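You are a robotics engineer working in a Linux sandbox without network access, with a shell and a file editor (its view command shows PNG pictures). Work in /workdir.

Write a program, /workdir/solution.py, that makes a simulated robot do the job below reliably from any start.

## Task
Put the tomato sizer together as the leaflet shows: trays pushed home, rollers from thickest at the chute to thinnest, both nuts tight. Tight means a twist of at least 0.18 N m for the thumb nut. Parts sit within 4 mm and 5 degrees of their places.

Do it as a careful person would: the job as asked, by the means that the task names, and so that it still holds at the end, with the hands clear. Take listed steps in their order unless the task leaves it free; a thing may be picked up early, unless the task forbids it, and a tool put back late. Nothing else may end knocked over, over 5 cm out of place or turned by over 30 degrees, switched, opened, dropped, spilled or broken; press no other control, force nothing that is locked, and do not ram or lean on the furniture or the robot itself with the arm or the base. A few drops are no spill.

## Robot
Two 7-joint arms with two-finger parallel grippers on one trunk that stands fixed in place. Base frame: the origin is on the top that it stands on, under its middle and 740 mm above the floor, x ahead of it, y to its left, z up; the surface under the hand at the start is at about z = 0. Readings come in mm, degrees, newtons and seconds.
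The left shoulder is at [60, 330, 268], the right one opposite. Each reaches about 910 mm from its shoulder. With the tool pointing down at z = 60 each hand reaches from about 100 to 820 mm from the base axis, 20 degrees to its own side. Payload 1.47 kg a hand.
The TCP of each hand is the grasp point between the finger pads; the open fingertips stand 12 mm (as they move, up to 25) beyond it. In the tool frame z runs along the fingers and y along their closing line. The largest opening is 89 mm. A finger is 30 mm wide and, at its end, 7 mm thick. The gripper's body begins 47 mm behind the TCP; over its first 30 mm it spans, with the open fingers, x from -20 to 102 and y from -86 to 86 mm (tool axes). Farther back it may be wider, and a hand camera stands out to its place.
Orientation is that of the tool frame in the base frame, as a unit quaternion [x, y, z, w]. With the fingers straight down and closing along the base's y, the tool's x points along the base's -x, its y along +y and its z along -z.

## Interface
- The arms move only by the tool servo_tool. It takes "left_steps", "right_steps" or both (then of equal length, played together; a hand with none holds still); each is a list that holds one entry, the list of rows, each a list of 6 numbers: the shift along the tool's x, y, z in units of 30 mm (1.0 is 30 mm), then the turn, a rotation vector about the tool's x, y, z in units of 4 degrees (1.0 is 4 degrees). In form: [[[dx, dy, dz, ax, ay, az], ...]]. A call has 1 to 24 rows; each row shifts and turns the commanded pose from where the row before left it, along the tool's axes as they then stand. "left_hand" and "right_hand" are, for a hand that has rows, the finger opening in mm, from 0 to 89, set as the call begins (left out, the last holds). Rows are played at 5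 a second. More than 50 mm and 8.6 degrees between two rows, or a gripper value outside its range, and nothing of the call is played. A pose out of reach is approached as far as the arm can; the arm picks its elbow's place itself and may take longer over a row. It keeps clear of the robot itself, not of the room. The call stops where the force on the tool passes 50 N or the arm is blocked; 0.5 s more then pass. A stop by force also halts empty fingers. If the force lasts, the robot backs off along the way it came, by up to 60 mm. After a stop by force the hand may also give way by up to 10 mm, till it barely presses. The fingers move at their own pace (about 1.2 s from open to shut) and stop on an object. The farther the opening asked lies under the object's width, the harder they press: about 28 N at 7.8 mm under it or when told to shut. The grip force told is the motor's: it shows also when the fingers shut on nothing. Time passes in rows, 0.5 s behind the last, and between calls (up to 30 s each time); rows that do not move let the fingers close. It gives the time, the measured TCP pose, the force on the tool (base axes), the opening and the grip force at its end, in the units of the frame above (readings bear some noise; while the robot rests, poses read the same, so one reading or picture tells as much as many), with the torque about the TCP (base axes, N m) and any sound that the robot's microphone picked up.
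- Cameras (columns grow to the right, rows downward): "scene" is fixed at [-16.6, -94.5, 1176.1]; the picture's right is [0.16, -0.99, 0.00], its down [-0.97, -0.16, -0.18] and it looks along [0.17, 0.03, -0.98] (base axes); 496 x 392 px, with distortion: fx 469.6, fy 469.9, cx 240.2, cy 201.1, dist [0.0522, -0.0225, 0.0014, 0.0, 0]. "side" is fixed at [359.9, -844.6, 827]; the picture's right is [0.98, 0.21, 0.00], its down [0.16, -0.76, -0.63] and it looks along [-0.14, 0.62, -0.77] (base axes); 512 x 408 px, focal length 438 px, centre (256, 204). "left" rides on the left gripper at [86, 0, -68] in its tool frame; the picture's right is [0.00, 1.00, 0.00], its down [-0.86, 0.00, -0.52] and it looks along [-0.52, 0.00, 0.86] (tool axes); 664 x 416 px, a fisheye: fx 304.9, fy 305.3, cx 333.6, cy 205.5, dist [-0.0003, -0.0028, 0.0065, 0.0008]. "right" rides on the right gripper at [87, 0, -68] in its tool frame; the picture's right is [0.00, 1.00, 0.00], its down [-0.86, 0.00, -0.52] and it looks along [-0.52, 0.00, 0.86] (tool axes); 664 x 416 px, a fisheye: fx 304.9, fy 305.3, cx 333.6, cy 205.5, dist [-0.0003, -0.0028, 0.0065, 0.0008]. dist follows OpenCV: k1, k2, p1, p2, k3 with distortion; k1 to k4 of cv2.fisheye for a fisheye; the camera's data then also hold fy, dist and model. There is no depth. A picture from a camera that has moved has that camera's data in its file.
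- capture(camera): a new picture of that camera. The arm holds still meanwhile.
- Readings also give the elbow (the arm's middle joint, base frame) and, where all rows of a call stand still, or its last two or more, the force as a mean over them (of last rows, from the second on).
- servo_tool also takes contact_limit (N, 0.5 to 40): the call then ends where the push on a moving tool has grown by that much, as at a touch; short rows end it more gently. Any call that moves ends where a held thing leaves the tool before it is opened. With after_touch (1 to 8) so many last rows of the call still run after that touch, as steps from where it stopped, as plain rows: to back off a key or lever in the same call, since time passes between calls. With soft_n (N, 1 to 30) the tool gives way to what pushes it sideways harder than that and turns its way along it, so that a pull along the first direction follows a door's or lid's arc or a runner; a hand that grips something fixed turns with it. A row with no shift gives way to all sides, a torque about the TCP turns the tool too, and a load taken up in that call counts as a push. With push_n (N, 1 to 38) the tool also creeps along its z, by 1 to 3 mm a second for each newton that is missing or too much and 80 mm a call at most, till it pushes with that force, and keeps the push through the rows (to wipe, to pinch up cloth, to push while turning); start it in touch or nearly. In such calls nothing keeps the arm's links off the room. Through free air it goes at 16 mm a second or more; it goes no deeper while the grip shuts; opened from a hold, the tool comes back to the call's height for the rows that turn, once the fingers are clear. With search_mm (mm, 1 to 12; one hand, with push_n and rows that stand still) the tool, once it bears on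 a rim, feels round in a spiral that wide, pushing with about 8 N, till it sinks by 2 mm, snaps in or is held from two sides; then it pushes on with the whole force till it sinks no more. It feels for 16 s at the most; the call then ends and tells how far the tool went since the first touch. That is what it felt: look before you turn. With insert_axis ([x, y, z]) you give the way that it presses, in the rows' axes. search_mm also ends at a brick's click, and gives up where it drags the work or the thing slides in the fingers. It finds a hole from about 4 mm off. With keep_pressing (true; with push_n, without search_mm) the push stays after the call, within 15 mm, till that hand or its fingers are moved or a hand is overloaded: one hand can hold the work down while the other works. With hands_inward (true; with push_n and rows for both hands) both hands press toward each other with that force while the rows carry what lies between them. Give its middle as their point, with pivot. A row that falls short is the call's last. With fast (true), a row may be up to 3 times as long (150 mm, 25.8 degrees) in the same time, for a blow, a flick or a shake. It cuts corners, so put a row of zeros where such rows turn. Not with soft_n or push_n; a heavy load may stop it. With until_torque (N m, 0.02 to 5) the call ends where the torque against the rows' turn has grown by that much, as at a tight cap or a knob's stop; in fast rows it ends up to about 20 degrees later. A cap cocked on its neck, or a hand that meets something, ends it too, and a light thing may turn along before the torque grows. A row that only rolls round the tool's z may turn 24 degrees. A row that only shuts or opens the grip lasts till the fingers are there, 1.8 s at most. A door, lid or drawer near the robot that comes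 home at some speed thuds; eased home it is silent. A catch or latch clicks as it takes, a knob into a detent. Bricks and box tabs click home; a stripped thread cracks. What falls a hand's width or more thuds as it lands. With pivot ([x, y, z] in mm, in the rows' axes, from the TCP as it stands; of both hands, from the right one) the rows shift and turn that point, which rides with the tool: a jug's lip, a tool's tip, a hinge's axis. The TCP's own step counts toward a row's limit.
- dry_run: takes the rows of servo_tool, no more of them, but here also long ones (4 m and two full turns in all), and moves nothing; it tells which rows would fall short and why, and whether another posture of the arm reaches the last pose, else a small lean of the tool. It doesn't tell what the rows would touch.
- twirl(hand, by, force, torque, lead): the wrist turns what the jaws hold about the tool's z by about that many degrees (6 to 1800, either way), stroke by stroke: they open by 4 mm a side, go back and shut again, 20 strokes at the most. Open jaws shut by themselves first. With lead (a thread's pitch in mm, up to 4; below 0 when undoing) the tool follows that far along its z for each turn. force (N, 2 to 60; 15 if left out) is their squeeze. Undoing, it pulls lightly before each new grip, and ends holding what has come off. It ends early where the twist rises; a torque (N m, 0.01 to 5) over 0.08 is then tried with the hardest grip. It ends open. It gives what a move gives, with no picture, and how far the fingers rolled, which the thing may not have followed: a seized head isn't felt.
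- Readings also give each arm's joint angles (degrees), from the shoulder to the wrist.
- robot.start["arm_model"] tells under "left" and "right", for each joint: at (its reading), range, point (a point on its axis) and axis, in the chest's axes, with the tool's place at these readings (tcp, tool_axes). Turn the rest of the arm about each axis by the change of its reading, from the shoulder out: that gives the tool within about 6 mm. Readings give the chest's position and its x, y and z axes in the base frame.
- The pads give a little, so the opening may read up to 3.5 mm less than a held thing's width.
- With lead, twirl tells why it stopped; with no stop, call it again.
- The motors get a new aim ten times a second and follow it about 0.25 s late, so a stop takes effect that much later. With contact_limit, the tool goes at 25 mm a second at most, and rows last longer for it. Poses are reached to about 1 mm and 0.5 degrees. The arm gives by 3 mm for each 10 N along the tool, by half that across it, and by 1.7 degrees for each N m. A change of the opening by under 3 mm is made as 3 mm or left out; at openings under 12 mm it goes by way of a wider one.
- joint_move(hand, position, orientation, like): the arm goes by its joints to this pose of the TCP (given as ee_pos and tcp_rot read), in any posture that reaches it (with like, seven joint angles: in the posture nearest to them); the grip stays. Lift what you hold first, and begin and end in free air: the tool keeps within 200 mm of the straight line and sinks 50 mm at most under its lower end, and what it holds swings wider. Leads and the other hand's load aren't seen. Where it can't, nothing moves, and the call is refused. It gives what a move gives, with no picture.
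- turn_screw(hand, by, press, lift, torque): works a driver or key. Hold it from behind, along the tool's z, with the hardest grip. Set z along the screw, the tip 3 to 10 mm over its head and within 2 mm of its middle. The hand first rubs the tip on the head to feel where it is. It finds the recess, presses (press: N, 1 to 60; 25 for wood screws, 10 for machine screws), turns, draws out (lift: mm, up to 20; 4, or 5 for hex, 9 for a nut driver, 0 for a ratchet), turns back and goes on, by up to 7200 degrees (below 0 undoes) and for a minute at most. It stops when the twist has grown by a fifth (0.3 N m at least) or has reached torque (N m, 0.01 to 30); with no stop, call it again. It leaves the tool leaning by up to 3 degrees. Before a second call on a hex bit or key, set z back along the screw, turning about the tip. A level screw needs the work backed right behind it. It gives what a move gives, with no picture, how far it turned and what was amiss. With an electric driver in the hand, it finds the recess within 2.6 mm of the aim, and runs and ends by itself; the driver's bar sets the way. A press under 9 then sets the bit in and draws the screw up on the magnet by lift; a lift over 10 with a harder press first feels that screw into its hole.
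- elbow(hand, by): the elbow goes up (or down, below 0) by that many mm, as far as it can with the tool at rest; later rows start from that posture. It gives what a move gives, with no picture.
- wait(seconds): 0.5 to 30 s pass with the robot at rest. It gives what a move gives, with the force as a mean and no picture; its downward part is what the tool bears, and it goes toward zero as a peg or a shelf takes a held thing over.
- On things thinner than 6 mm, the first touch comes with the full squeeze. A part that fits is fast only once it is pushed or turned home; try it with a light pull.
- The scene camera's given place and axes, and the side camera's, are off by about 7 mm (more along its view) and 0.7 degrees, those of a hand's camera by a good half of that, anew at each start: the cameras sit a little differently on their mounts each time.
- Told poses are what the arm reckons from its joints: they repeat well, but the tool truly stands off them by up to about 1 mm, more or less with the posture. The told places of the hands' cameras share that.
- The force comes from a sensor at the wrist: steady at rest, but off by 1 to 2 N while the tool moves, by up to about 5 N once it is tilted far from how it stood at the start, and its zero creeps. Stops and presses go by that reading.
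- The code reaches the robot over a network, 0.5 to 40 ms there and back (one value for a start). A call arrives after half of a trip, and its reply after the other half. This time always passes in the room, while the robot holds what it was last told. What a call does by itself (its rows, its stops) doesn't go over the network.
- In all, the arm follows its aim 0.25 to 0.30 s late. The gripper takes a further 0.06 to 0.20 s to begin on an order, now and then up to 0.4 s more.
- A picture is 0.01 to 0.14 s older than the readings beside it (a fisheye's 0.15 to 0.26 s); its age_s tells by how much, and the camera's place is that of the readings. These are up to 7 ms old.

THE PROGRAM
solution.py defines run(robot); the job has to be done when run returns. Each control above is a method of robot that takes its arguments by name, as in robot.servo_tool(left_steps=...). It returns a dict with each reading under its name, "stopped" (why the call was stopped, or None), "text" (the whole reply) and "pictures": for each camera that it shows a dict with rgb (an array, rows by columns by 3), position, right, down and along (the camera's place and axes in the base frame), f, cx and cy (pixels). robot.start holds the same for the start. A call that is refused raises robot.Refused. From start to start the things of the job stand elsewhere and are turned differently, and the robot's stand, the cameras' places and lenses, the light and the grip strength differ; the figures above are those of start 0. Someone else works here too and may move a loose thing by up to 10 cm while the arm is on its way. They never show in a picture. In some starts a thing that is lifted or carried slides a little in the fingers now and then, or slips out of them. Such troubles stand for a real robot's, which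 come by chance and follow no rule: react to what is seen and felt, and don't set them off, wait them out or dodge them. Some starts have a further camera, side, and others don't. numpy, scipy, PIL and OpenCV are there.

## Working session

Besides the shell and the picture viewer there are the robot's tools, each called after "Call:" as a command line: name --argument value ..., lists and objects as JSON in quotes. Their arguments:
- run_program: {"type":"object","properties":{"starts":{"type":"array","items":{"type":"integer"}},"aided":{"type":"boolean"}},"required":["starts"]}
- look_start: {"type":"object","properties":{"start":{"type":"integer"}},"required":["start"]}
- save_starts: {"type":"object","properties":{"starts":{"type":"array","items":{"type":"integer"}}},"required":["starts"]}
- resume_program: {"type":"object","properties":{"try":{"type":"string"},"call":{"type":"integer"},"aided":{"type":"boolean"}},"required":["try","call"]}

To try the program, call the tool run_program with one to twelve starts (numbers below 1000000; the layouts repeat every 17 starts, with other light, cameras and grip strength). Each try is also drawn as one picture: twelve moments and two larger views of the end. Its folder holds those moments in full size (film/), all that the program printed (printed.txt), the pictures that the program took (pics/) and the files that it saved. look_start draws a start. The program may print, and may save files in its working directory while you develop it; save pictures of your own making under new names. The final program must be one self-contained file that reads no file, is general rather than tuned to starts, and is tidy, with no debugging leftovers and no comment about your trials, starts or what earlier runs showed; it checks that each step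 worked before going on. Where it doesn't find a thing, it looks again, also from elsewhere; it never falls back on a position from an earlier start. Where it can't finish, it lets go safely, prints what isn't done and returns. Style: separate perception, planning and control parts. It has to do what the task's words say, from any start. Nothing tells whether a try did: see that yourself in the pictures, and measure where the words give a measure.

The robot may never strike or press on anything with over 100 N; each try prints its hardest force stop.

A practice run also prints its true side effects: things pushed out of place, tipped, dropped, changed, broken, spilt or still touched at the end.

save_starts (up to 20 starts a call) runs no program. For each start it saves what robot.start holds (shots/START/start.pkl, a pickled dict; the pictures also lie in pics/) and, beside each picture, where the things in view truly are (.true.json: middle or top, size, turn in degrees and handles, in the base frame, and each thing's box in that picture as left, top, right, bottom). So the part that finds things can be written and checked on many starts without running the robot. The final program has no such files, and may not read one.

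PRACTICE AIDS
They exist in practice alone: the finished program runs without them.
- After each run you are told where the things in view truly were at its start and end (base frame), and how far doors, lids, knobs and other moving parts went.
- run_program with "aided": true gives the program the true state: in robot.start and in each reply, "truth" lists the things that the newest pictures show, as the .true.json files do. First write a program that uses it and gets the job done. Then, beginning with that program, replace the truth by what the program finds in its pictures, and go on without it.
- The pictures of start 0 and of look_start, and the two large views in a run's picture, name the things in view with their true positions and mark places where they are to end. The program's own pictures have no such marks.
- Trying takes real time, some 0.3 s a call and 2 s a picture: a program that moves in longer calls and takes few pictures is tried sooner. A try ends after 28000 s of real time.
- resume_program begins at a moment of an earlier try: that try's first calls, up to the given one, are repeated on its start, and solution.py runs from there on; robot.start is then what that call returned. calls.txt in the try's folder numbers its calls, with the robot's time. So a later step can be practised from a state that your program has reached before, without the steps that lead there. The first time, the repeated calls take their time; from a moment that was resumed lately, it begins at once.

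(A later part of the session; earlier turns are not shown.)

```bash
cd /workdir && ls && wc -l src/* dev/*.py && cat src/a_base.py src/b_models.py
```

```text
dev
pics
runs
shots
solution.py
src
start0
v
    92 src/a_base.py
   264 src/b_models.py
   432 src/c_see.py
    61 src/e_arm.py
    41 dev/ctl0.py
    27 dev/ff.py
    73 dev/fitdims.py
    41 dev/gather.py
    41 dev/hook.py
     6 dev/lay.py
    55 dev/lib0.py
    11 dev/mont.py
    54 dev/pk.py
   788 dev/sol.py
    35 dev/t.py
    12 dev/t1.py
    10 dev/t2.py
    22 dev/t3.py
    11 dev/t4.py
    26 dev/t5.py
    50 dev/t6.py
    18 dev/t7.py
  2170 total
"""Assembles the tomato sizer: trays, rollers, keeper bars, thumb nuts.

Units are mm, degrees and newtons. Poses are 4 x 4 matrices in the base frame.
The file has four parts: geometry and models, perception, planning, control.
"""
import itertools
from dataclasses import dataclass, field

import cv2
import numpy as np
from scipy.spatial.transform import Rotation


# =============================================================================
# Geometry
# =============================================================================

def shift(x=0.0, y=0.0, z=0.0):
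    pose = np.eye(4)
    pose[:3, 3] = x, y, z
    return pose


def turn(x=0.0, y=0.0, z=0.0):
    """Rotation given as a rotation vector in degrees."""
    pose = np.eye(4)
    pose[:3, :3] = Rotation.from_rotvec([x, y, z], degrees=True).as_matrix()
    return pose


def step(six):
    return shift(*six[:3]) @ turn(*six[3:])


def six_of(pose):
    return np.r_[pose[:3, 3], Rotation.from_matrix(pose[:3, :3]).as_rotvec(degrees=True)]


def inverse(pose):
    result = np.eye(4)
    result[:3, :3] = pose[:3, :3].T
    result[:3, 3] = -pose[:3, :3].T @ pose[:3, 3]
    return result


def apply(pose, points):
    return np.asarray(points, float) @ pose[:3, :3].T + pose[:3, 3]


def unit(vectors):
    return vectors / np.maximum(np.linalg.norm(vectors, axis=-1, keepdims=True), 1e-9)


def wrap(angle, period=360.0):
    return (angle + period / 2) % period - period / 2


def bearing(vector):
    return float(np.degrees(np.arctan2(vector[1], vector[0])))


def distance(a, b):
    """Level distance between the origins of two poses."""
    return float(np.linalg.norm(a[:2, 3] - b[:2, 3]))


def slant(pose, axis=2):
    """Angle between one axis of a pose and the vertical."""
    return float(np.degrees(np.arccos(np.clip(pose[2, axis], -1, 1))))


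DOWN = turn(y=180)


def hand_pose(position, yaw=0.0, pitch=0.0):
    """Fingers down, the camera looking along yaw; pitch swings the fingers that way."""
    return shift(*position) @ turn(z=yaw) @ turn(y=-pitch) @ DOWN


def yaw_and_lean(tool):
    """Splits a tool's orientation into turn(z=yaw) @ turn(*lean) @ DOWN."""
    x, y, z, w = Rotation.from_matrix((tool @ DOWN)[:3, :3]).as_quat()
    yaw = wrap(2 * np.degrees(np.arctan2(z, w)))
    return yaw, six_of(turn(z=-yaw) @ tool @ DOWN)[3:5]


def line(start, end, length, angle=8.0):
    """Poses along the straight way from start to end, the start left out."""
    change = six_of(inverse(start) @ end)
    count = max(1, int(np.ceil(max(np.linalg.norm(change[:3]) / length,
                                   np.linalg.norm(change[3:]) / angle))))
    return [start @ step(change * (k + 1) / count) for k in range(count)]


# =============================================================================
# Models
# =============================================================================
# The sizer's own axes: origin on the table between the studs, x from the front
# wall to the back wall, y toward the chute. A part's own axes: x along it, z up,
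# origin in the middle of its underside (of a roller: on its axis).

WALL_INNER, WALL_OUTER, WALL_HALF, WALL_TOP = 44.0, 60.0, 125.0, 78.0
PLATE_TOP, RAIL_TOP, LINTEL, BAY_EDGE = 4.0, 12.0, 40.0, 86.0
NOTCHES, NOTCH_HALF, AXLE_HEIGHT = (84.0, 28.0, -28.0, -84.0), 6.9, 70.0
BAYS, RAILS = (58.0, 0.0, -58.0), (87.0, 29.0, -29.0, -87.0)
STUD_X, STUD_TOP, PIN_Y, PIN_TOP = 52.0, 98.0, 110.0, 86.0
TRAY_HALF, TAB_END, ROLLER_HALF, BAR_HEIGHT, NUT_HEIGHT = 53.0, 81.0, 42.0, 12.0, 17.0
RACK_HEIGHT = 30.0
HUES = {"red": (0, 10), "orange": (21, 9), "yellow": (45, 12), "green": (136, 22), "blue": (220, 16)}


def box(x, y, z):
    return np.array([sorted(x), sorted(y), sorted(z)], float).T


def box_points(bounds, spacing):
    """Points on the faces of a box."""
    counts = np.ceil((bounds[1] - bounds[0]) / spacing).astype(int) + 1
    grid = np.array(list(itertools.product(*map(np.linspace, bounds[0], bounds[1], counts))))
    return grid[(np.isclose(grid, bounds[0]) | np.isclose(grid, bounds[1])).any(axis=1)]


def crossing(eye, points, boxes, margin=0.3):
    """Where the rays from eye (0) through points (1) enter and leave each box."""
    rays = points - eye
    rays = np.where(np.abs(rays) < 1e-9, 1e-9, rays)[:, None]
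    near, far = (boxes[:, 0] + margin - eye) / rays, (boxes[:, 1] - margin - eye) / rays
    return np.minimum(near, far).max(axis=2), np.maximum(near, far).min(axis=2)


def edge(start, end, spacing, *vectors):
    """Samples of a straight edge: rows of point, direction and the given vectors."""
    start, end = np.array(start, float), np.array(end, float)
    count = max(1, round(np.linalg.norm(end - start) / spacing))
    return [[start + (end - start) * (k + 0.5) / count, unit(end - start), *vectors]
            for k in range(count)]


def prism(section, low, high, spacing, pose=np.eye(4)):
    """Edge samples of an upright convex prism, with the normals of the two faces at each."""
    rows, up = [], np.array([0.0, 0.0, 1.0])
    following = np.roll(section, -1, axis=0)
    normals = unit(np.cross(np.c_[following - section, np.zeros(len(section))], up))
    for k, (a, b) in enumerate(zip(section, following)):
        rows += edge([*a, low], [*b, low], spacing, normals[k], -up)
        rows += edge([*a, high], [*b, high], spacing, normals[k], up)
        rows += edge([*a, low], [*a, high], spacing, normals[k], normals[k - 1])
    return np.array(rows) @ pose[:3, :3].T + np.array([1, 0, 0, 0])[:, None] * pose[:3, 3]


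def circle(radius, count=40):
    angles = np.linspace(0, 2 * np.pi, count, endpoint=False)
    return radius * np.c_[np.cos(angles), np.sin(angles)]


def rectangle(x, y):
    return np.array([[x[0], y[0]], [x[1], y[0]], [x[1], y[1]], [x[0], y[1]]], float)


def rounded(half_x, half_y, radius):
    arc = circle(radius, 12) @ turn(z=15)[:2, :2].T
    return arc + np.sign(arc) * [half_x - radius, half_y - radius]


@dataclass(eq=False)
class Kind:
    """Shape and colour of a loose part."""
    name: str
    family: str
    colour: str
    samples: np.ndarray
    boxes: np.ndarray
    width: float
    rests: tuple = (np.eye(4),)
    holes: tuple = ()

    def edges(self, eye):
        """The outline seen from eye: points, directions, and directions into the part."""
        points, along, first, second = self.samples.transpose(1, 0, 2)
        sight = eye - points
        keep = (first * sight).sum(axis=1) * (second * sight).sum(axis=1) < 0
        if self.family == "tray":
            enter, leave = crossing(eye, points, self.boxes + [[0, 0, 3], [0, 0, 0]], margin=1.8)
            keep &= ~(enter < leave).any(axis=1)
        return points[keep], along[keep], -(first + second)[keep]

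    @property
    def middle(self):
        return self.boxes[0].mean(axis=0)


def tray_kind(colour):
    samples = np.vstack([prism(rounded(TRAY_HALF, 24.8, 4.6), 3.5, 34, 4),
                         prism(rectangle((1 - TAB_END, -TRAY_HALF), (-4.5, 4.5)), 12, 32, 3)])
    boxes = [box((-TRAY_HALF, TRAY_HALF), (-25, 25), (0, 34)), box((-TAB_END, -TRAY_HALF), (-5, 5), (12, 32))]
    return Kind(f"{colour} tray", "tray", colour, samples, np.array(boxes), 50.0)


def roller_kind(name, diameter):
    r = diameter / 2
    samples = prism(circle(r - 0.15), 0.5 - ROLLER_HALF, ROLLER_HALF - 0.5, 4, turn(y=90))
    boxes = [box((-ROLLER_HALF, ROLLER_HALF), (-r, r), (-r, r))]
    boxes += [box((s * ROLLER_HALF, s * 62), (-4, 4), (-4, 4)) for s in (-1, 1)]
    return Kind(f"{name} roller", "roller", "blue", samples, np.array(boxes), diameter,
                rests=(shift(z=RACK_HEIGHT), shift(z=r)))


TRAYS = [tray_kind(colour) for colour in ("green", "yellow", "red")]
ROLLERS = [roller_kind(*entry) for entry in
           (("thickest", 40.0), ("thick", 34.0), ("thin", 28.0), ("thinnest", 22.0))]
BAR = Kind("keeper bar", "bar", "orange", prism(rectangle((-124.5, 124.5), (-7.8, 7.8)), 0.8, BAR_HEIGHT, 3),
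           np.array([box((-125, 125), (-8, 8), (0, BAR_HEIGHT))]), 16.0,
           holes=((-PIN_Y, 3.0), (0.0, 3.5), (PIN_Y, 3.0)))
NUT = Kind("thumb nut", "nut", "black", prism(circle(13.6), 6, 16.4, 3),
           np.array([box((-14, 14), (-14, 14), (0, NUT_HEIGHT))]), 28.0, holes=((0.0, 3.0),))
COLOUR_GROUPS = [[kind] for kind in TRAYS] + [ROLLERS, [BAR], [NUT]]


class Wireframe:
    """Fixed edges, each with the direction toward its brighter side."""

    def __init__(self, rows, boxes=()):
        self.points, self.along, self.brighter = np.array(rows, float).transpose(1, 0, 2)
        self.boxes = np.array(boxes).reshape(-1, 2, 3)

    def edges(self, eye):
        enter, leave = crossing(eye, self.points, self.boxes)
        keep = ~((enter < leave) & (enter < 1) & (leave > 0)).any(axis=1)
        return self.points[keep], self.along[keep], self.brighter[keep]


def bores(kind):
    """The rims of the holes in a part's top face."""
    rows, top = [], kind.boxes[0, 1, 2]
    for x, radius in kind.holes:
        for c, s in circle(1.0, 20):
            rows.append([(x + radius * c, radius * s, top), (-s, c, 0), (c, s, 0)])
    return Wireframe(rows)


def wall_tops():
    """The stretches in y of the flat wall tops between the notches."""
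    ends = sorted([-WALL_HALF, WALL_HALF] + [y + s * NOTCH_HALF for y in NOTCHES for s in (-1, 1)])
    return list(zip(ends[::2], ends[1::2]))


CHUTE = [box((-28, 28), (142, 148), (PLATE_TOP, 95)), box((-42, 42), (127, 144), (81, 94)),
         box((-42, 42), (144, 160), (90, 104)), box((-42, 42), (160, 176), (100, 113))]
CHUTE += [box((s * 40, s * 43), y, z) for s in (-1, 1)
          for y, z in (((124, 150), (84, 117)), ((150, 177), (97, 134)))]
WALLS = [box((s * WALL_INNER, s * WALL_OUTER), (-WALL_HALF, WALL_HALF), (PLATE_TOP, WALL_TOP))
         for s in (-1, 1)]
POSTS = [box((s * STUD_X - 3, s * STUD_X + 3), (y - 3, y + 3), (WALL_TOP, top))
         for s in (-1, 1) for y, top in ((-PIN_Y, PIN_TOP), (0, STUD_TOP), (PIN_Y, PIN_TOP))]
SIZER_BOXES = np.array(CHUTE + WALLS + POSTS + [box((-85, 70), (-158, 158), (0, PLATE_TOP))])
RACK_BOXES = np.array([box((s * WALL_INNER, s * WALL_OUTER), (-110, 110), (0, RACK_HEIGHT + 4)) for s in (-1, 1)]
                      + [box((-WALL_OUTER, WALL_OUTER), (-110, 110), (0, 5))])


def sizer_wireframe(covers=()):
    """The sizer's edges; covers are the boxes of the parts that are on it."""
    x_axis, y_axis, z_axis = np.eye(3)
    rows, boxes = [], CHUTE + list(covers)
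    for s in (-1, 1):
        inner, outer = s * WALL_INNER, s * WALL_OUTER
        boxes.append(box((inner, outer), (-WALL_HALF, WALL_HALF), (PLATE_TOP, AXLE_HEIGHT - 4)))
        for low, high in wall_tops():
            rows += edge((inner, low + 2, WALL_TOP), (inner, high - 2, WALL_TOP), 6, s * x_axis)
            rows += edge((outer, low + 2, WALL_TOP), (outer, high - 2, WALL_TOP), 6, -s * x_axis)
            rows += edge((inner + 2 * s, low, WALL_TOP), (outer - 2 * s, low, WALL_TOP), 4, y_axis)
            rows += edge((inner + 2 * s, high, WALL_TOP), (outer - 2 * s, high, WALL_TOP), 4, -y_axis)
            boxes.append(box((inner, outer), (low, high), (PLATE_TOP, WALL_TOP)))
        rows += edge((-WALL_OUTER, s * BAY_EDGE, PLATE_TOP + 3), (-WALL_OUTER, s * BAY_EDGE, LINTEL - 2),
                     4, s * y_axis)
        for y in RAILS:
            rows += edge((-40, y + 3 * s, RAIL_TOP), (40, y + 3 * s, RAIL_TOP), 10, -s * y_axis)
    rows += edge((-WALL_OUTER, -BAY_EDGE + 4, LINTEL), (-WALL_OUTER, BAY_EDGE - 4, LINTEL), 6, z_axis)
    rows += edge((WALL_INNER, -120, PLATE_TOP), (WALL_INNER, 120, PLATE_TOP), 12, z_axis)
    return Wireframe(rows, boxes)


SHEET = shift(z=6) @ turn(y=30)
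SHEET_BOXES = np.array([box((0, 45), (-210, 210), (0, 297)), box((45, 140), (-210, 210), (70, 190))])


def leaflet_wireframe(spacing):
    """The outline of the leaflet in the axes of its sheet, which leans back on a stand."""
    _, y_axis, z_axis = np.eye(3)
    return Wireframe(edge((0, -205, 0), (0, 205, 0), spacing, z_axis)
                     + edge((0, -205, 297), (0, 205, 297), spacing, -z_axis)
                     + edge((0, -210, 5), (0, -210, 292), spacing, y_axis)
                     + edge((0, 210, 5), (0, 210, 292), spacing, -y_axis))


HAND_CAMERA = shift(86.7, 0, -68) @ turn(z=90) @ turn(x=-31.14)


def tip_reach(gap):
    """How far the fingertips stand beyond the TCP at an opening."""
    return float(np.interp(gap, [0, 10, 28, 40, 60, 75, 89], [24.2, 25.0, 24.9, 24.0, 21.1, 17.4, 12.2]))


def finger_boxes(gap):
    half, tip = gap / 2, tip_reach(gap)
    return [part for s in (-1, 1) for part in (
        box((-15, 15), (s * half, s * (half + 7)), (tip - 17, tip)),
        box((-15, 15), (s * half, s * (half + 9)), (tip - 38, tip - 17)))]


def gripper_boxes(gap):
    """The gripper in its tool axes: fingers, links, body, camera."""
    half, tip, knee = gap / 2, tip_reach(gap), 57 + 0.33 * gap
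    boxes = finger_boxes(gap)
    for s in (-1, 1):
        boxes += [box((-14, 14), (s * half * 0.9, s * (half + 17)), (tip - 52, tip - 38)),
                  box((-10, 10), (s * half * 0.8, s * (half + knee + 17) / 2), (tip - 64, tip - 48)),
                  box((-8, 8), (s * 30, s * knee), (tip - 100, tip - 60))]
    return boxes + [box((-25, 27), (-54, 54), (-100, -49)), box((-36, 38), (-52, 52), (-200, -100)),
                    box((-60, -34), (-22, 22), (-124, -77)), box((74, 109), (-16, 16), (-101, -58)),
                    box((34, 80), (-6, 6), (-128, -88))]


def finger_wireframe(gap):
    """The outline of the wide open fingers as the hand's own camera sees it."""
    x_axis, y_axis, z_axis = np.eye(3)
    rows = []
    for s in (-1, 1):
        pad = s * gap / 2
        rows += edge((-14.4, pad, -22), (-14.4, pad, 6), 2, -x_axis)
        rows += edge((-10, pad, 10.45), (10, pad, 10.45), 2, z_axis)
        rows += edge((15, pad + s * 2.6, 10.5), (15, pad + s * 6, 10.5), 0.6, z_axis)
        rows += edge((15, pad + s * 7.6, -3), (15, pad + s * 7.6, 9), 1.5, s * y_axis)
    return Wireframe(rows)


@dataclass(eq=False)
class Seat:
    """Where a part belongs and the poses on its way there, all in the sizer's axes."""
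    name: str
    kind: Kind
    home: np.ndarray
    way: list


def seat(name, kind, home, *offsets):
    return Seat(name, kind, home, [shift(*offset) @ home for offset in offsets])


SIDES = (("back", STUD_X), ("front", -STUD_X))
STEPS = [
    [seat(kind.name, kind, shift(WALL_INNER - TRAY_HALF, y, PLATE_TOP), (-110, 0, 12), (-110, 0, 0), (-65, 0, 0))
     for kind, y in zip(TRAYS, BAYS)],
    [seat(kind.name, kind, shift(0, y, AXLE_HEIGHT), (0, 0, 34), (0, 0, 0)) for kind, y in zip(ROLLERS, NOTCHES)],
    [seat(f"{side} keeper bar", BAR, shift(x, 0, WALL_TOP) @ turn(z=90), (0, 0, 27), (0, 0, 0)) for side, x in SIDES],
    [seat(f"{side} thumb nut", NUT, shift(x, 0, WALL_TOP + BAR_HEIGHT), (0, 0, 16), (0, 0, 0)) for side, x in SIDES],
]
```

```bash
cd /workdir && cat src/c_see.py
```

```text
# =============================================================================
# Perception
# =============================================================================

class View:
    """One picture and its camera. A hand camera rides at mount on the tool."""

    def __init__(self, picture, tool=None, gap=None, mount=None):
        self.picture, self.tool, self.gap, self.mount = picture, tool, gap, mount
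        if tool is None:
            self.pose = shift(*picture["position"])
            axes = np.array([picture["right"], picture["down"], picture["along"]], float).T
            self.pose[:3, :3] = Rotation.from_matrix(axes).as_matrix()
        else:
            self.pose = tool @ mount
        self.focal = np.array([picture["f"], picture.get("fy", picture["f"])])
        self.centre = np.array([picture["cx"], picture["cy"]])
        rgb = picture["rgb"].astype(np.float32)
        plain = rgb[(rgb.min(axis=2) > 30) & (rgb.max(axis=2) < 240)]
        self.rgb = cv2.GaussianBlur(rgb / np.median(plain / plain.mean(axis=1)[:, None], axis=0), (0, 0), 0.7)
        self.grey = self.rgb.mean(axis=2)
        self.level = float(np.median(plain))
        self.hsv = cv2.cvtColor(self.rgb, cv2.COLOR_RGB2HSV)
        self._cache = {}

    def pixels(self, points):
        """Projects points that are given in the camera's axes."""
        k = self.picture.get("dist")
        if self.picture.get("model") == "fisheye":
            radius = np.maximum(np.linalg.norm(points[..., :2], axis=-1), 1e-9)
            t = np.minimum(np.arctan2(radius, points[..., 2]), 1.5)
            bent = t * (1 + k[0] * t ** 2 + k[1] * t ** 4 + k[2] * t ** 6 + k[3] * t ** 8)
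            return self.centre + self.focal * points[..., :2] * (bent / radius)[..., None]
        flat = points[..., :2] / np.maximum(points[..., 2:], 1e-3)
        if k is not None:
            r2 = np.minimum((flat ** 2).sum(axis=-1, keepdims=True), 1.0)
            flat = flat * (1 + k[0] * r2 + k[1] * r2 ** 2)
        return self.centre + self.focal * flat

    def project(self, points):
        return self.pixels(apply(inverse(self.pose), points))

    def rays(self, pixels):
        """Lines of sight in base axes, leaving the small lens distortion aside."""
        flat = (pixels - self.centre) / self.focal
        if self.picture.get("model") == "fisheye":
            angle = np.linalg.norm(flat, axis=-1, keepdims=True)
            return np.c_[unit(flat) * np.sin(angle), np.cos(angle)] @ self.pose[:3, :3].T
        return unit(np.c_[flat, np.ones(len(flat))]) @ self.pose[:3, :3].T

    def scale(self, point):
        """Pixels per mm at a point."""
        return self.focal[0] / np.linalg.norm(point - self.pose[:3, 3])

    @staticmethod
    def sample(image, pixels):
        """Image values at a two-dimensional array of pixel positions; zero outside."""
        return cv2.remap(image, pixels.astype(np.float32), None, cv2.INTER_LINEAR)

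    def plan(self, image, grid):
        """The image as it falls on the points of a level grid."""
        return self.sample(image, self.project(grid))

    def usable(self, fingers=False):
        """1 where the picture shows the room: inside the lens's circle and not on the gripper."""
        if ("usable", fingers) not in self._cache:
            mask = np.zeros(self.grey.shape, np.float32)
            mask[3:-3, 3:-3] = 1
            if self.tool is not None:
                rows, columns = np.indices(mask.shape)
                mask[np.hypot(columns - self.centre[0], rows - self.centre[1]) > 1.08 * self.focal[0]] = 0
                if not fingers:
                    for bounds in gripper_boxes(self.gap)[:-4]:
                        corners = self.project(apply(self.tool, box_points(bounds, 25)))
                        hull = cv2.convexHull(np.round(corners).astype(np.int32))
                        cv2.fillConvexPoly(mask, hull, 0)
                    mask = cv2.erode(mask, np.ones((5, 5)))
            self._cache["usable", fingers] = mask
        return self._cache["usable", fingers]

    def mask(self, colour):
        """1 where the picture has that colour."""
        if colour not in self._cache:
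            hue, saturation, value = cv2.split(self.hsv)
            if colour == "black":
                around = cv2.blur(cv2.morphologyEx(self.grey, cv2.MORPH_CLOSE, np.ones((101, 101))), (31, 31))
                found = (value < 0.55 * np.minimum(around, 1.15 * self.level)) & (saturation < 0.4)
            else:
                middle, spread = HUES[colour]
                found = (np.abs(wrap(hue - middle)) < spread) & (saturation > 0.36) & (value * saturation > 9)
            self._cache[colour] = found.astype(np.float32)
        return self._cache[colour]

    def channel(self, colour):
        """An image that steps up from the background onto a thing of that colour."""
        if colour is None:
            return self.grey
        if colour == "black":
            return -self.hsv[..., 2]
        pure = cv2.cvtColor(np.float32([[[HUES[colour][0], 1, 1]]]), cv2.COLOR_HSV2RGB)[0, 0]
        return self.rgb @ unit(pure - pure.mean())


@dataclass
class Term:
    """A model seen in a view. place maps the unknowns to its pose in the camera's axes."""
    view: View
    model: object
    place: object
    colour: str = None
    fingers: bool = False

    def match(self, unknowns, reach):
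        """Looks across each model edge for the nearest clear edge in the picture."""
        view, pose = self.view, self.place(unknowns)
        points, along, inward = self.model.edges(inverse(pose)[:3, 3])
        spot = view.pixels(apply(pose, points))
        tangent = unit(view.pixels(apply(pose, points + 0.2 * along)) - spot)
        normal = tangent[:, ::-1] * [1, -1]
        normal *= np.sign(((view.pixels(apply(pose, points + 0.2 * inward)) - spot) * normal).sum(axis=1))[:, None]
        self.total, self.expected = max(len(points), 1), 0
        self.points, self.spot, self.normal, self.weight = points[:0], spot[:0], normal[:0], np.zeros(0)
        if not len(points):
            return
        seen = view.sample(view.usable(self.fingers), spot[:, None])[:, 0] > 0.99
        self.expected = int(seen.sum())
        if not seen.any():
            return
        points, spot, tangent, normal = points[seen], spot[seen], tangent[seen], normal[seen]
        offsets = np.arange(-reach - 1.5, reach + 1.6, 0.5)
        across = spot[:, None] + offsets[:, None] * normal[:, None]
        image = view.channel(self.colour)
        profile = sum(view.sample(image, across + k * tangent[:, None]) for k in (-1, 0, 1)) / 3
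        slope = (profile[:, 4:] - profile[:, :-4]) / 2
        offsets, across = offsets[2:-2], across[:, 2:-2]
        score = slope * np.exp(-offsets ** 2 / (6 * reach ** 2))
        score[:, 1:-1] *= (slope[:, 1:-1] >= slope[:, 2:]) & (slope[:, 1:-1] >= slope[:, :-2])
        if self.colour:
            mask = view.mask(self.colour)
            score *= view.sample(mask, across + 2.5 * normal[:, None]) > 0.5
            score *= view.sample(mask, across - 3.0 * normal[:, None]) < 0.5
        if not self.fingers:
            score *= view.sample(view.usable(), across) > 0.99
        best, rows = score[:, 1:-1].argmax(axis=1) + 1, np.arange(len(points))
        before, peak, after = (slope[rows, best + k] for k in (-1, 0, 1))
        offset = offsets[best] + 0.25 * np.clip((after - before) / np.maximum(2 * peak - before - after, 1e-6), -1, 1)
        found = score[rows, best] > 1.5
        self.points, self.normal = points[found], normal[found]
        self.spot = (spot + offset[:, None] * normal)[found]
        self.weight = np.minimum(peak[found] / 7, 1.0)

    def errors(self, unknowns):
        spot = self.view.pixels(apply(self.place(unknowns), self.points))
        return ((spot - self.spot) * self.normal).sum(axis=1)

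    def support(self, unknowns, tolerance=1.3):
        """The share of the visible edges that the picture confirms."""
        return float((np.abs(self.errors(unknowns)) < tolerance).sum() / max(self.expected, 8))


def fit(terms, spread, reaches):
    """Robust least squares on edge distances; spread is each unknown's prior deviation."""
    spread = np.array(spread, float)
    unknowns, free = np.zeros(len(spread)), np.flatnonzero(spread)
    prior = np.diag(spread[free] ** -2)
    nudges = 1e-3 * np.eye(len(spread))[free]

    def errors(values):
        return np.concatenate([term.errors(values) for term in terms])

    for reach in reaches:
        for term in terms:
            term.match(unknowns, reach)
        trust = np.concatenate([term.weight for term in terms]) ** 2
        now = errors(unknowns)
        slopes = np.array([errors(unknowns + nudge) - now for nudge in nudges]).T / 1e-3
        for _ in range(3):
            weighted = slopes.T * trust / (1 + (3 * now / reach) ** 2)
            change = np.linalg.solve(weighted @ slopes + prior, weighted @ now + prior @ unknowns[free])
            unknowns[free] -= change
            now = now - slopes @ change
    return unknowns


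def level_grid(x, y, z, cell):
    """Points of a level grid; rows run along x, columns along y."""
    xs, ys = np.meshgrid(np.arange(*x, cell), np.arange(*y, cell), indexing="ij")
    return np.dstack([xs, ys, np.full(xs.shape, float(z))])


def gradient(image):
    image = cv2.GaussianBlur(image, (0, 0), 0.7)
    return np.dstack([cv2.Sobel(image, -1, 1, 0), cv2.Sobel(image, -1, 0, 1)]) / 8


def find_sizer(view):
    """The rough pose of the sizer, told by its notched wall tops, and a score from 0 to 1."""
    grid = level_grid((50, 750), (-850, 850), WALL_TOP + 2, 2.0)
    slopes = gradient(np.log(view.plan(view.rgb.min(axis=2), grid) + 10))
    slopes /= np.linalg.norm(slopes, axis=2, keepdims=True) + 0.02
    patch = level_grid((-100, 101), (-150, 151), 0, 2.0)
    best = 0.0, None
    for yaw in range(-30, 31, 2):
        x, y, _ = np.moveaxis(apply(turn(z=-yaw), patch), 2, 0)
        inside = np.minimum(np.minimum(abs(x) - WALL_INNER, WALL_OUTER - abs(x)), WALL_HALF - abs(y))
        inside = np.minimum(inside, np.abs(y[..., None] - NOTCHES).min(axis=2) - NOTCH_HALF)
        template = gradient(np.clip(inside / 2 + 0.5, 0, 1).astype(np.float32))
        template /= np.linalg.norm(template, axis=2).sum()
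        _, score, _, (column, row) = cv2.minMaxLoc(cv2.matchTemplate(slopes, template, cv2.TM_CCORR))
        if score > best[0]:
            best = score, shift(*(grid[row, column] - patch[0, 0])[:2]) @ turn(z=yaw)
    return best


def scan(views, model, poses, offsets, width, fingers=False):
    """Tries a wireframe at each pose and offset. Gives the pose with the clearest edges."""
    best = -np.inf, None
    for pose in poses:
        points = apply(pose, model.points) + offsets[:, None]
        across = width * model.brighter @ pose[:3, :3].T
        score = 0
        for view, camera in views:
            bright, dark = (view.pixels(apply(inverse(camera), points + s * across)) for s in (1, -1))
            rise = np.log((view.sample(view.grey, bright) + 8) / (view.sample(view.grey, dark) + 8))
            seen = view.sample(view.usable(fingers), bright) * view.sample(view.usable(fingers), dark)
            score = score + (np.tanh(rise / (0.8 if fingers else 0.1)) * seen).mean(axis=1)
        if score.max() > best[0]:
            best = score.max(), shift(*offsets[score.argmax()]) @ pose
    return best[1]


def mount_by_fingers(views):
    """Where a hand's camera sits on the tool, told by the outline of the open fingers."""
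    model = finger_wireframe(views[0].gap)
    offsets = np.array(list(itertools.product(np.arange(-12, 12.1, 1.5), np.arange(-9, 9.1, 1.0),
                                              np.arange(-15, 15.1, 1.5))))
    tool = scan([(view, HAND_CAMERA) for view in views], model, [np.eye(4)], offsets, 1.2, fingers=True)
    mount = inverse(tool) @ HAND_CAMERA
    terms = [Term(view, model, lambda x: inverse(mount @ step(x)), fingers=True) for view in views]
    return mount @ step(fit(terms, [3, 3, 3, 0.3, 0.3, 0.3], (4, 3, 2)))


def calibrate(views, sizer, covers=()):
    """Fits the camera's mount and the sizer's pose to some views of one hand. Gives both and the support."""
    mount, frame, fingers = views[0].mount, sizer_wireframe(covers), finger_wireframe(views[0].gap)

    def frame_in(view, k):
        def place(x):
            slack = x[12 + 6 * k:18 + 6 * k]
            camera = shift(*slack[:3]) @ view.tool @ mount @ step(x[6:12]) @ turn(*slack[3:])
            return inverse(camera) @ sizer @ step(x[:6])
        return place

    terms = [Term(view, frame, frame_in(view, k)) for k, view in enumerate(views)]
    own = [Term(view, fingers, lambda x: inverse(mount @ step(x[6:12])), fingers=True) for view in views]
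    spread = [12, 12, 1, 0, 0, 2] + [2, 2, 2, 0.5, 0.5, 0.5] + [0.3, 0.3, 0.3, 0.07, 0.07, 0.07] * len(views)
    x = fit(terms + own, spread, (9, 6, 4, 3, 2, 2))
    return mount @ step(x[6:12]), sizer @ step(x[:6]), np.mean([term.support(x) for term in terms])


def find_leaflet(view, sizer):
    """The pose of the leaflet's sheet behind the sizer, or None."""
    offsets = level_grid((70, 260), (-140, 141), 0, 4.0).reshape(-1, 3) @ sizer[:3, :3].T
    poses = [sizer @ turn(z=yaw) @ SHEET for yaw in range(-20, 21, 2)]
    foot = scan([(view, view.pose)], leaflet_wireframe(25), poses, offsets, 4.0) @ inverse(SHEET)
    term = Term(view, leaflet_wireframe(8), lambda x: inverse(view.pose) @ foot @ step(x) @ SHEET)
    x = fit([term], [5, 5, 0, 0, 0, 2], (5, 3, 2))
    return foot @ step(x) @ SHEET if term.support(x, 2.0) > 0.45 else None


@dataclass(eq=False)
class Thing:
    """A part at a pose. support is the share of its outline that a picture confirmed."""
    kind: Kind
    pose: np.ndarray
    support: float = 1.0
    shown: float = 1.0
    quality: float = 0.0

    @property
    def middle(self):
        return apply(self.pose, self.kind.middle)

    def overlaps(self, other):
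        offset = np.abs(apply(inverse(self.pose), other.middle) - self.kind.middle)
        return (offset[:2] < self.kind.boxes[0, 1, :2] + 8).all()


def hidden(eye, points, solids):
    """Which points lie behind one of the solids, which are pairs of a pose and boxes."""
    result = np.zeros(len(points), bool)
    for pose, boxes in solids:
        local = inverse(pose)
        enter, leave = crossing(apply(local, eye), apply(local, points), boxes)
        result |= ((enter < leave) & (enter < 1) & (leave > 0)).any(axis=1)
    return result


@dataclass
class Exposed:
    """The edges of a model that no solid hides; the solids are given in the model's axes."""
    model: object
    solids: list

    def edges(self, eye):
        points, along, inward = self.model.edges(eye)
        keep = ~hidden(eye, points, self.solids)
        return points[keep], along[keep], inward[keep]


def refit(view, thing, reach, spread=(20, 20, 0, 0, 0, 15), solids=(), axes=None):
    """Fits a part that lies within reach (mm) of where it is thought to be.

    spread tells how far it may shift and turn in the given axes (else level ones at its middle).
    """
    kind, axes = thing.kind, shift(*thing.middle) if axes is None else axes
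    covers = [(inverse(thing.pose) @ pose, boxes) for pose, boxes in solids]
    if kind.family == "roller":
        covers.append((np.eye(4), kind.boxes[1:]))
        if abs(thing.pose[2, 3] - RACK_HEIGHT) < 2:
            covers.append((shift(z=-RACK_HEIGHT), RACK_BOXES[:2]))
    toward, own = inverse(view.pose) @ axes, inverse(axes) @ thing.pose

    def place(x):
        return toward @ step(x) @ own

    scale = view.scale(thing.middle)
    outline = Term(view, Exposed(kind, covers), place, kind.colour)
    terms = [outline] + ([Term(view, Exposed(bores(kind), covers), place)] if kind.holes and scale > 1.2 else [])
    widest = max(reach * scale, 3.0)
    x = fit(terms, spread, np.geomspace(widest, 2.0, 3 + int(np.log2(widest))))
    support = outline.support(x, max(1.0, 0.7 * scale))
    steepness = -unit(thing.middle - view.pose[:3, 3])[2]
    return Thing(kind, axes @ step(x) @ own, support, outline.expected / outline.total,
                 support ** 2 * steepness * np.sqrt(scale))


def patches(view, colour, height):
    """Patches of a colour, taken to lie at that height: pose along the patch, length, width."""
    mask = cv2.morphologyEx((view.mask(colour) * view.usable()).astype(np.uint8), cv2.MORPH_OPEN, np.ones((3, 3)))
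    eye = view.pose[:3, 3]
    for contour in cv2.findContours(mask, cv2.RETR_EXTERNAL, cv2.CHAIN_APPROX_NONE)[0]:
        rays = view.rays(contour[:, 0].astype(float))
        if len(rays) < 14 or rays[:, 2].max() > -0.25:
            continue
        outline = eye + rays * (height - eye[2]) / rays[:, 2:]
        centre, (length, width), heading = cv2.minAreaRect(outline[:, :2].astype(np.float32))
        if length < width:
            length, width, heading = width, length, heading + 90
        yield shift(*centre) @ turn(z=heading), length, width


def identify(view, kinds, place, length, width):
    """The part, of one of these kinds, that a patch shows whole; else None."""
    fits = []
    for kind in kinds:
        (low, _, _), (high, half_width, _) = kind.samples[:, 0].min(axis=0), kind.samples[:, 0].max(axis=0)
        if 0.85 * (high - low) < length < 1.2 * (high - low) + 25 and 1.2 * half_width < width < 4 * half_width + 15:
            for rest, heading in itertools.product(kind.rests, (0, 180) if kind.family == "tray" else (0,)):
                fits.append(refit(view, Thing(kind, place @ turn(z=heading) @ shift(-(low + high) / 2) @ rest), 12))
    best = max(fits, key=lambda thing: thing.support, default=None)
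    return best if best and best.support > 0.72 and best.shown > 0.75 else None


class Scene:
    """What is known of the table: the sizer, the leaflet, the rack and the parts."""
    WORK_AREA = box((-380, 340), (-560, 510), (-50, 200))

    def __init__(self, shoulders):
        self.sizer = self.leaflet = self.rack = None
        self.loose, self.fitted, self.hints = [], {}, []
        self.robot = [(shift(*at), np.array([box((-62, 62), (-62, 62), (0, 400))])) for at in shoulders]
        self.robot.append((np.eye(4), np.array([box((-50, 50), (-50, 50), (0, 1000))])))

    def fixtures(self):
        solids = [(self.sizer, SIZER_BOXES), (self.leaflet, SHEET_BOXES), (self.rack, RACK_BOXES)]
        return [solid for solid in solids if solid[0] is not None] + self.robot

    def solids(self, without=None):
        things = self.loose + list(self.fitted.values())
        return self.fixtures() + [(thing.pose, thing.kind.boxes) for thing in things if thing is not without]

    def within(self, point):
        local = apply(inverse(self.sizer), point)
        return (self.WORK_AREA[0] < local).all() and (local < self.WORK_AREA[1]).all()

    def gone(self, view, thing):
        """Whether the view shows the place of a thing without it."""
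        eye = view.pose[:3, 3]
        outline = apply(thing.pose, thing.kind.edges(apply(inverse(thing.pose), eye))[0])
        points = 0.7 * outline + 0.3 * thing.middle
        pixels = view.project(points)[:, None]
        seen = (view.sample(view.usable(), pixels)[:, 0] > 0.99) & ~hidden(eye, points, self.solids(thing))
        return (unit(thing.middle - eye)[2] < -0.5 and seen.mean() > 0.6
                and view.sample(view.mask(thing.kind.colour), pixels)[seen].mean() < 0.2)

    def unexplained(self, view, kinds):
        """The patches of a colour in the work area that are neither fitted parts nor the leaflet's print."""
        kind, eye = kinds[0], view.pose[:3, 3]
        height = apply(kind.rests[0], kind.middle)[2]
        others = [(self.leaflet, SHEET_BOXES)]
        others += [(thing.pose, thing.kind.boxes + [[-4], [4]]) for thing in self.fitted.values()
                   if thing.kind.colour == kind.colour]
        for place, length, width in patches(view, kind.colour, height):
            centre = apply(place, [0, 0, height])
            if self.within(centre) and not hidden(eye, centre[None], others)[0]:
                yield place, length, width

    def notice(self, view):
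        """Takes over what a hand's view shows of the loose parts."""
        self.loose = [thing for thing in self.loose if not self.gone(view, thing)]
        for kinds in COLOUR_GROUPS:
            for patch in self.unexplained(view, kinds):
                thing = identify(view, kinds, *patch)
                if thing:
                    self.add(thing)

    def add(self, thing):
        single = thing.kind.family in ("tray", "roller")
        rivals = [old for old in self.loose if old.kind.colour == thing.kind.colour
                  and (old.overlaps(thing) or single and old.kind is thing.kind)]
        if all(thing.quality > old.quality for old in rivals):
            self.loose = [old for old in self.loose if old not in rivals] + [thing]

    def find_rack(self):
        racked = [thing for thing in self.loose
                  if thing.kind.family == "roller" and abs(thing.pose[2, 3] - RACK_HEIGHT) < 2]
        if len(racked) == len(ROLLERS):
            centre = np.mean([thing.pose[:2, 3] for thing in racked], axis=0)
            self.rack = shift(*centre) @ turn(z=bearing(racked[0].pose[:, 0]))
```

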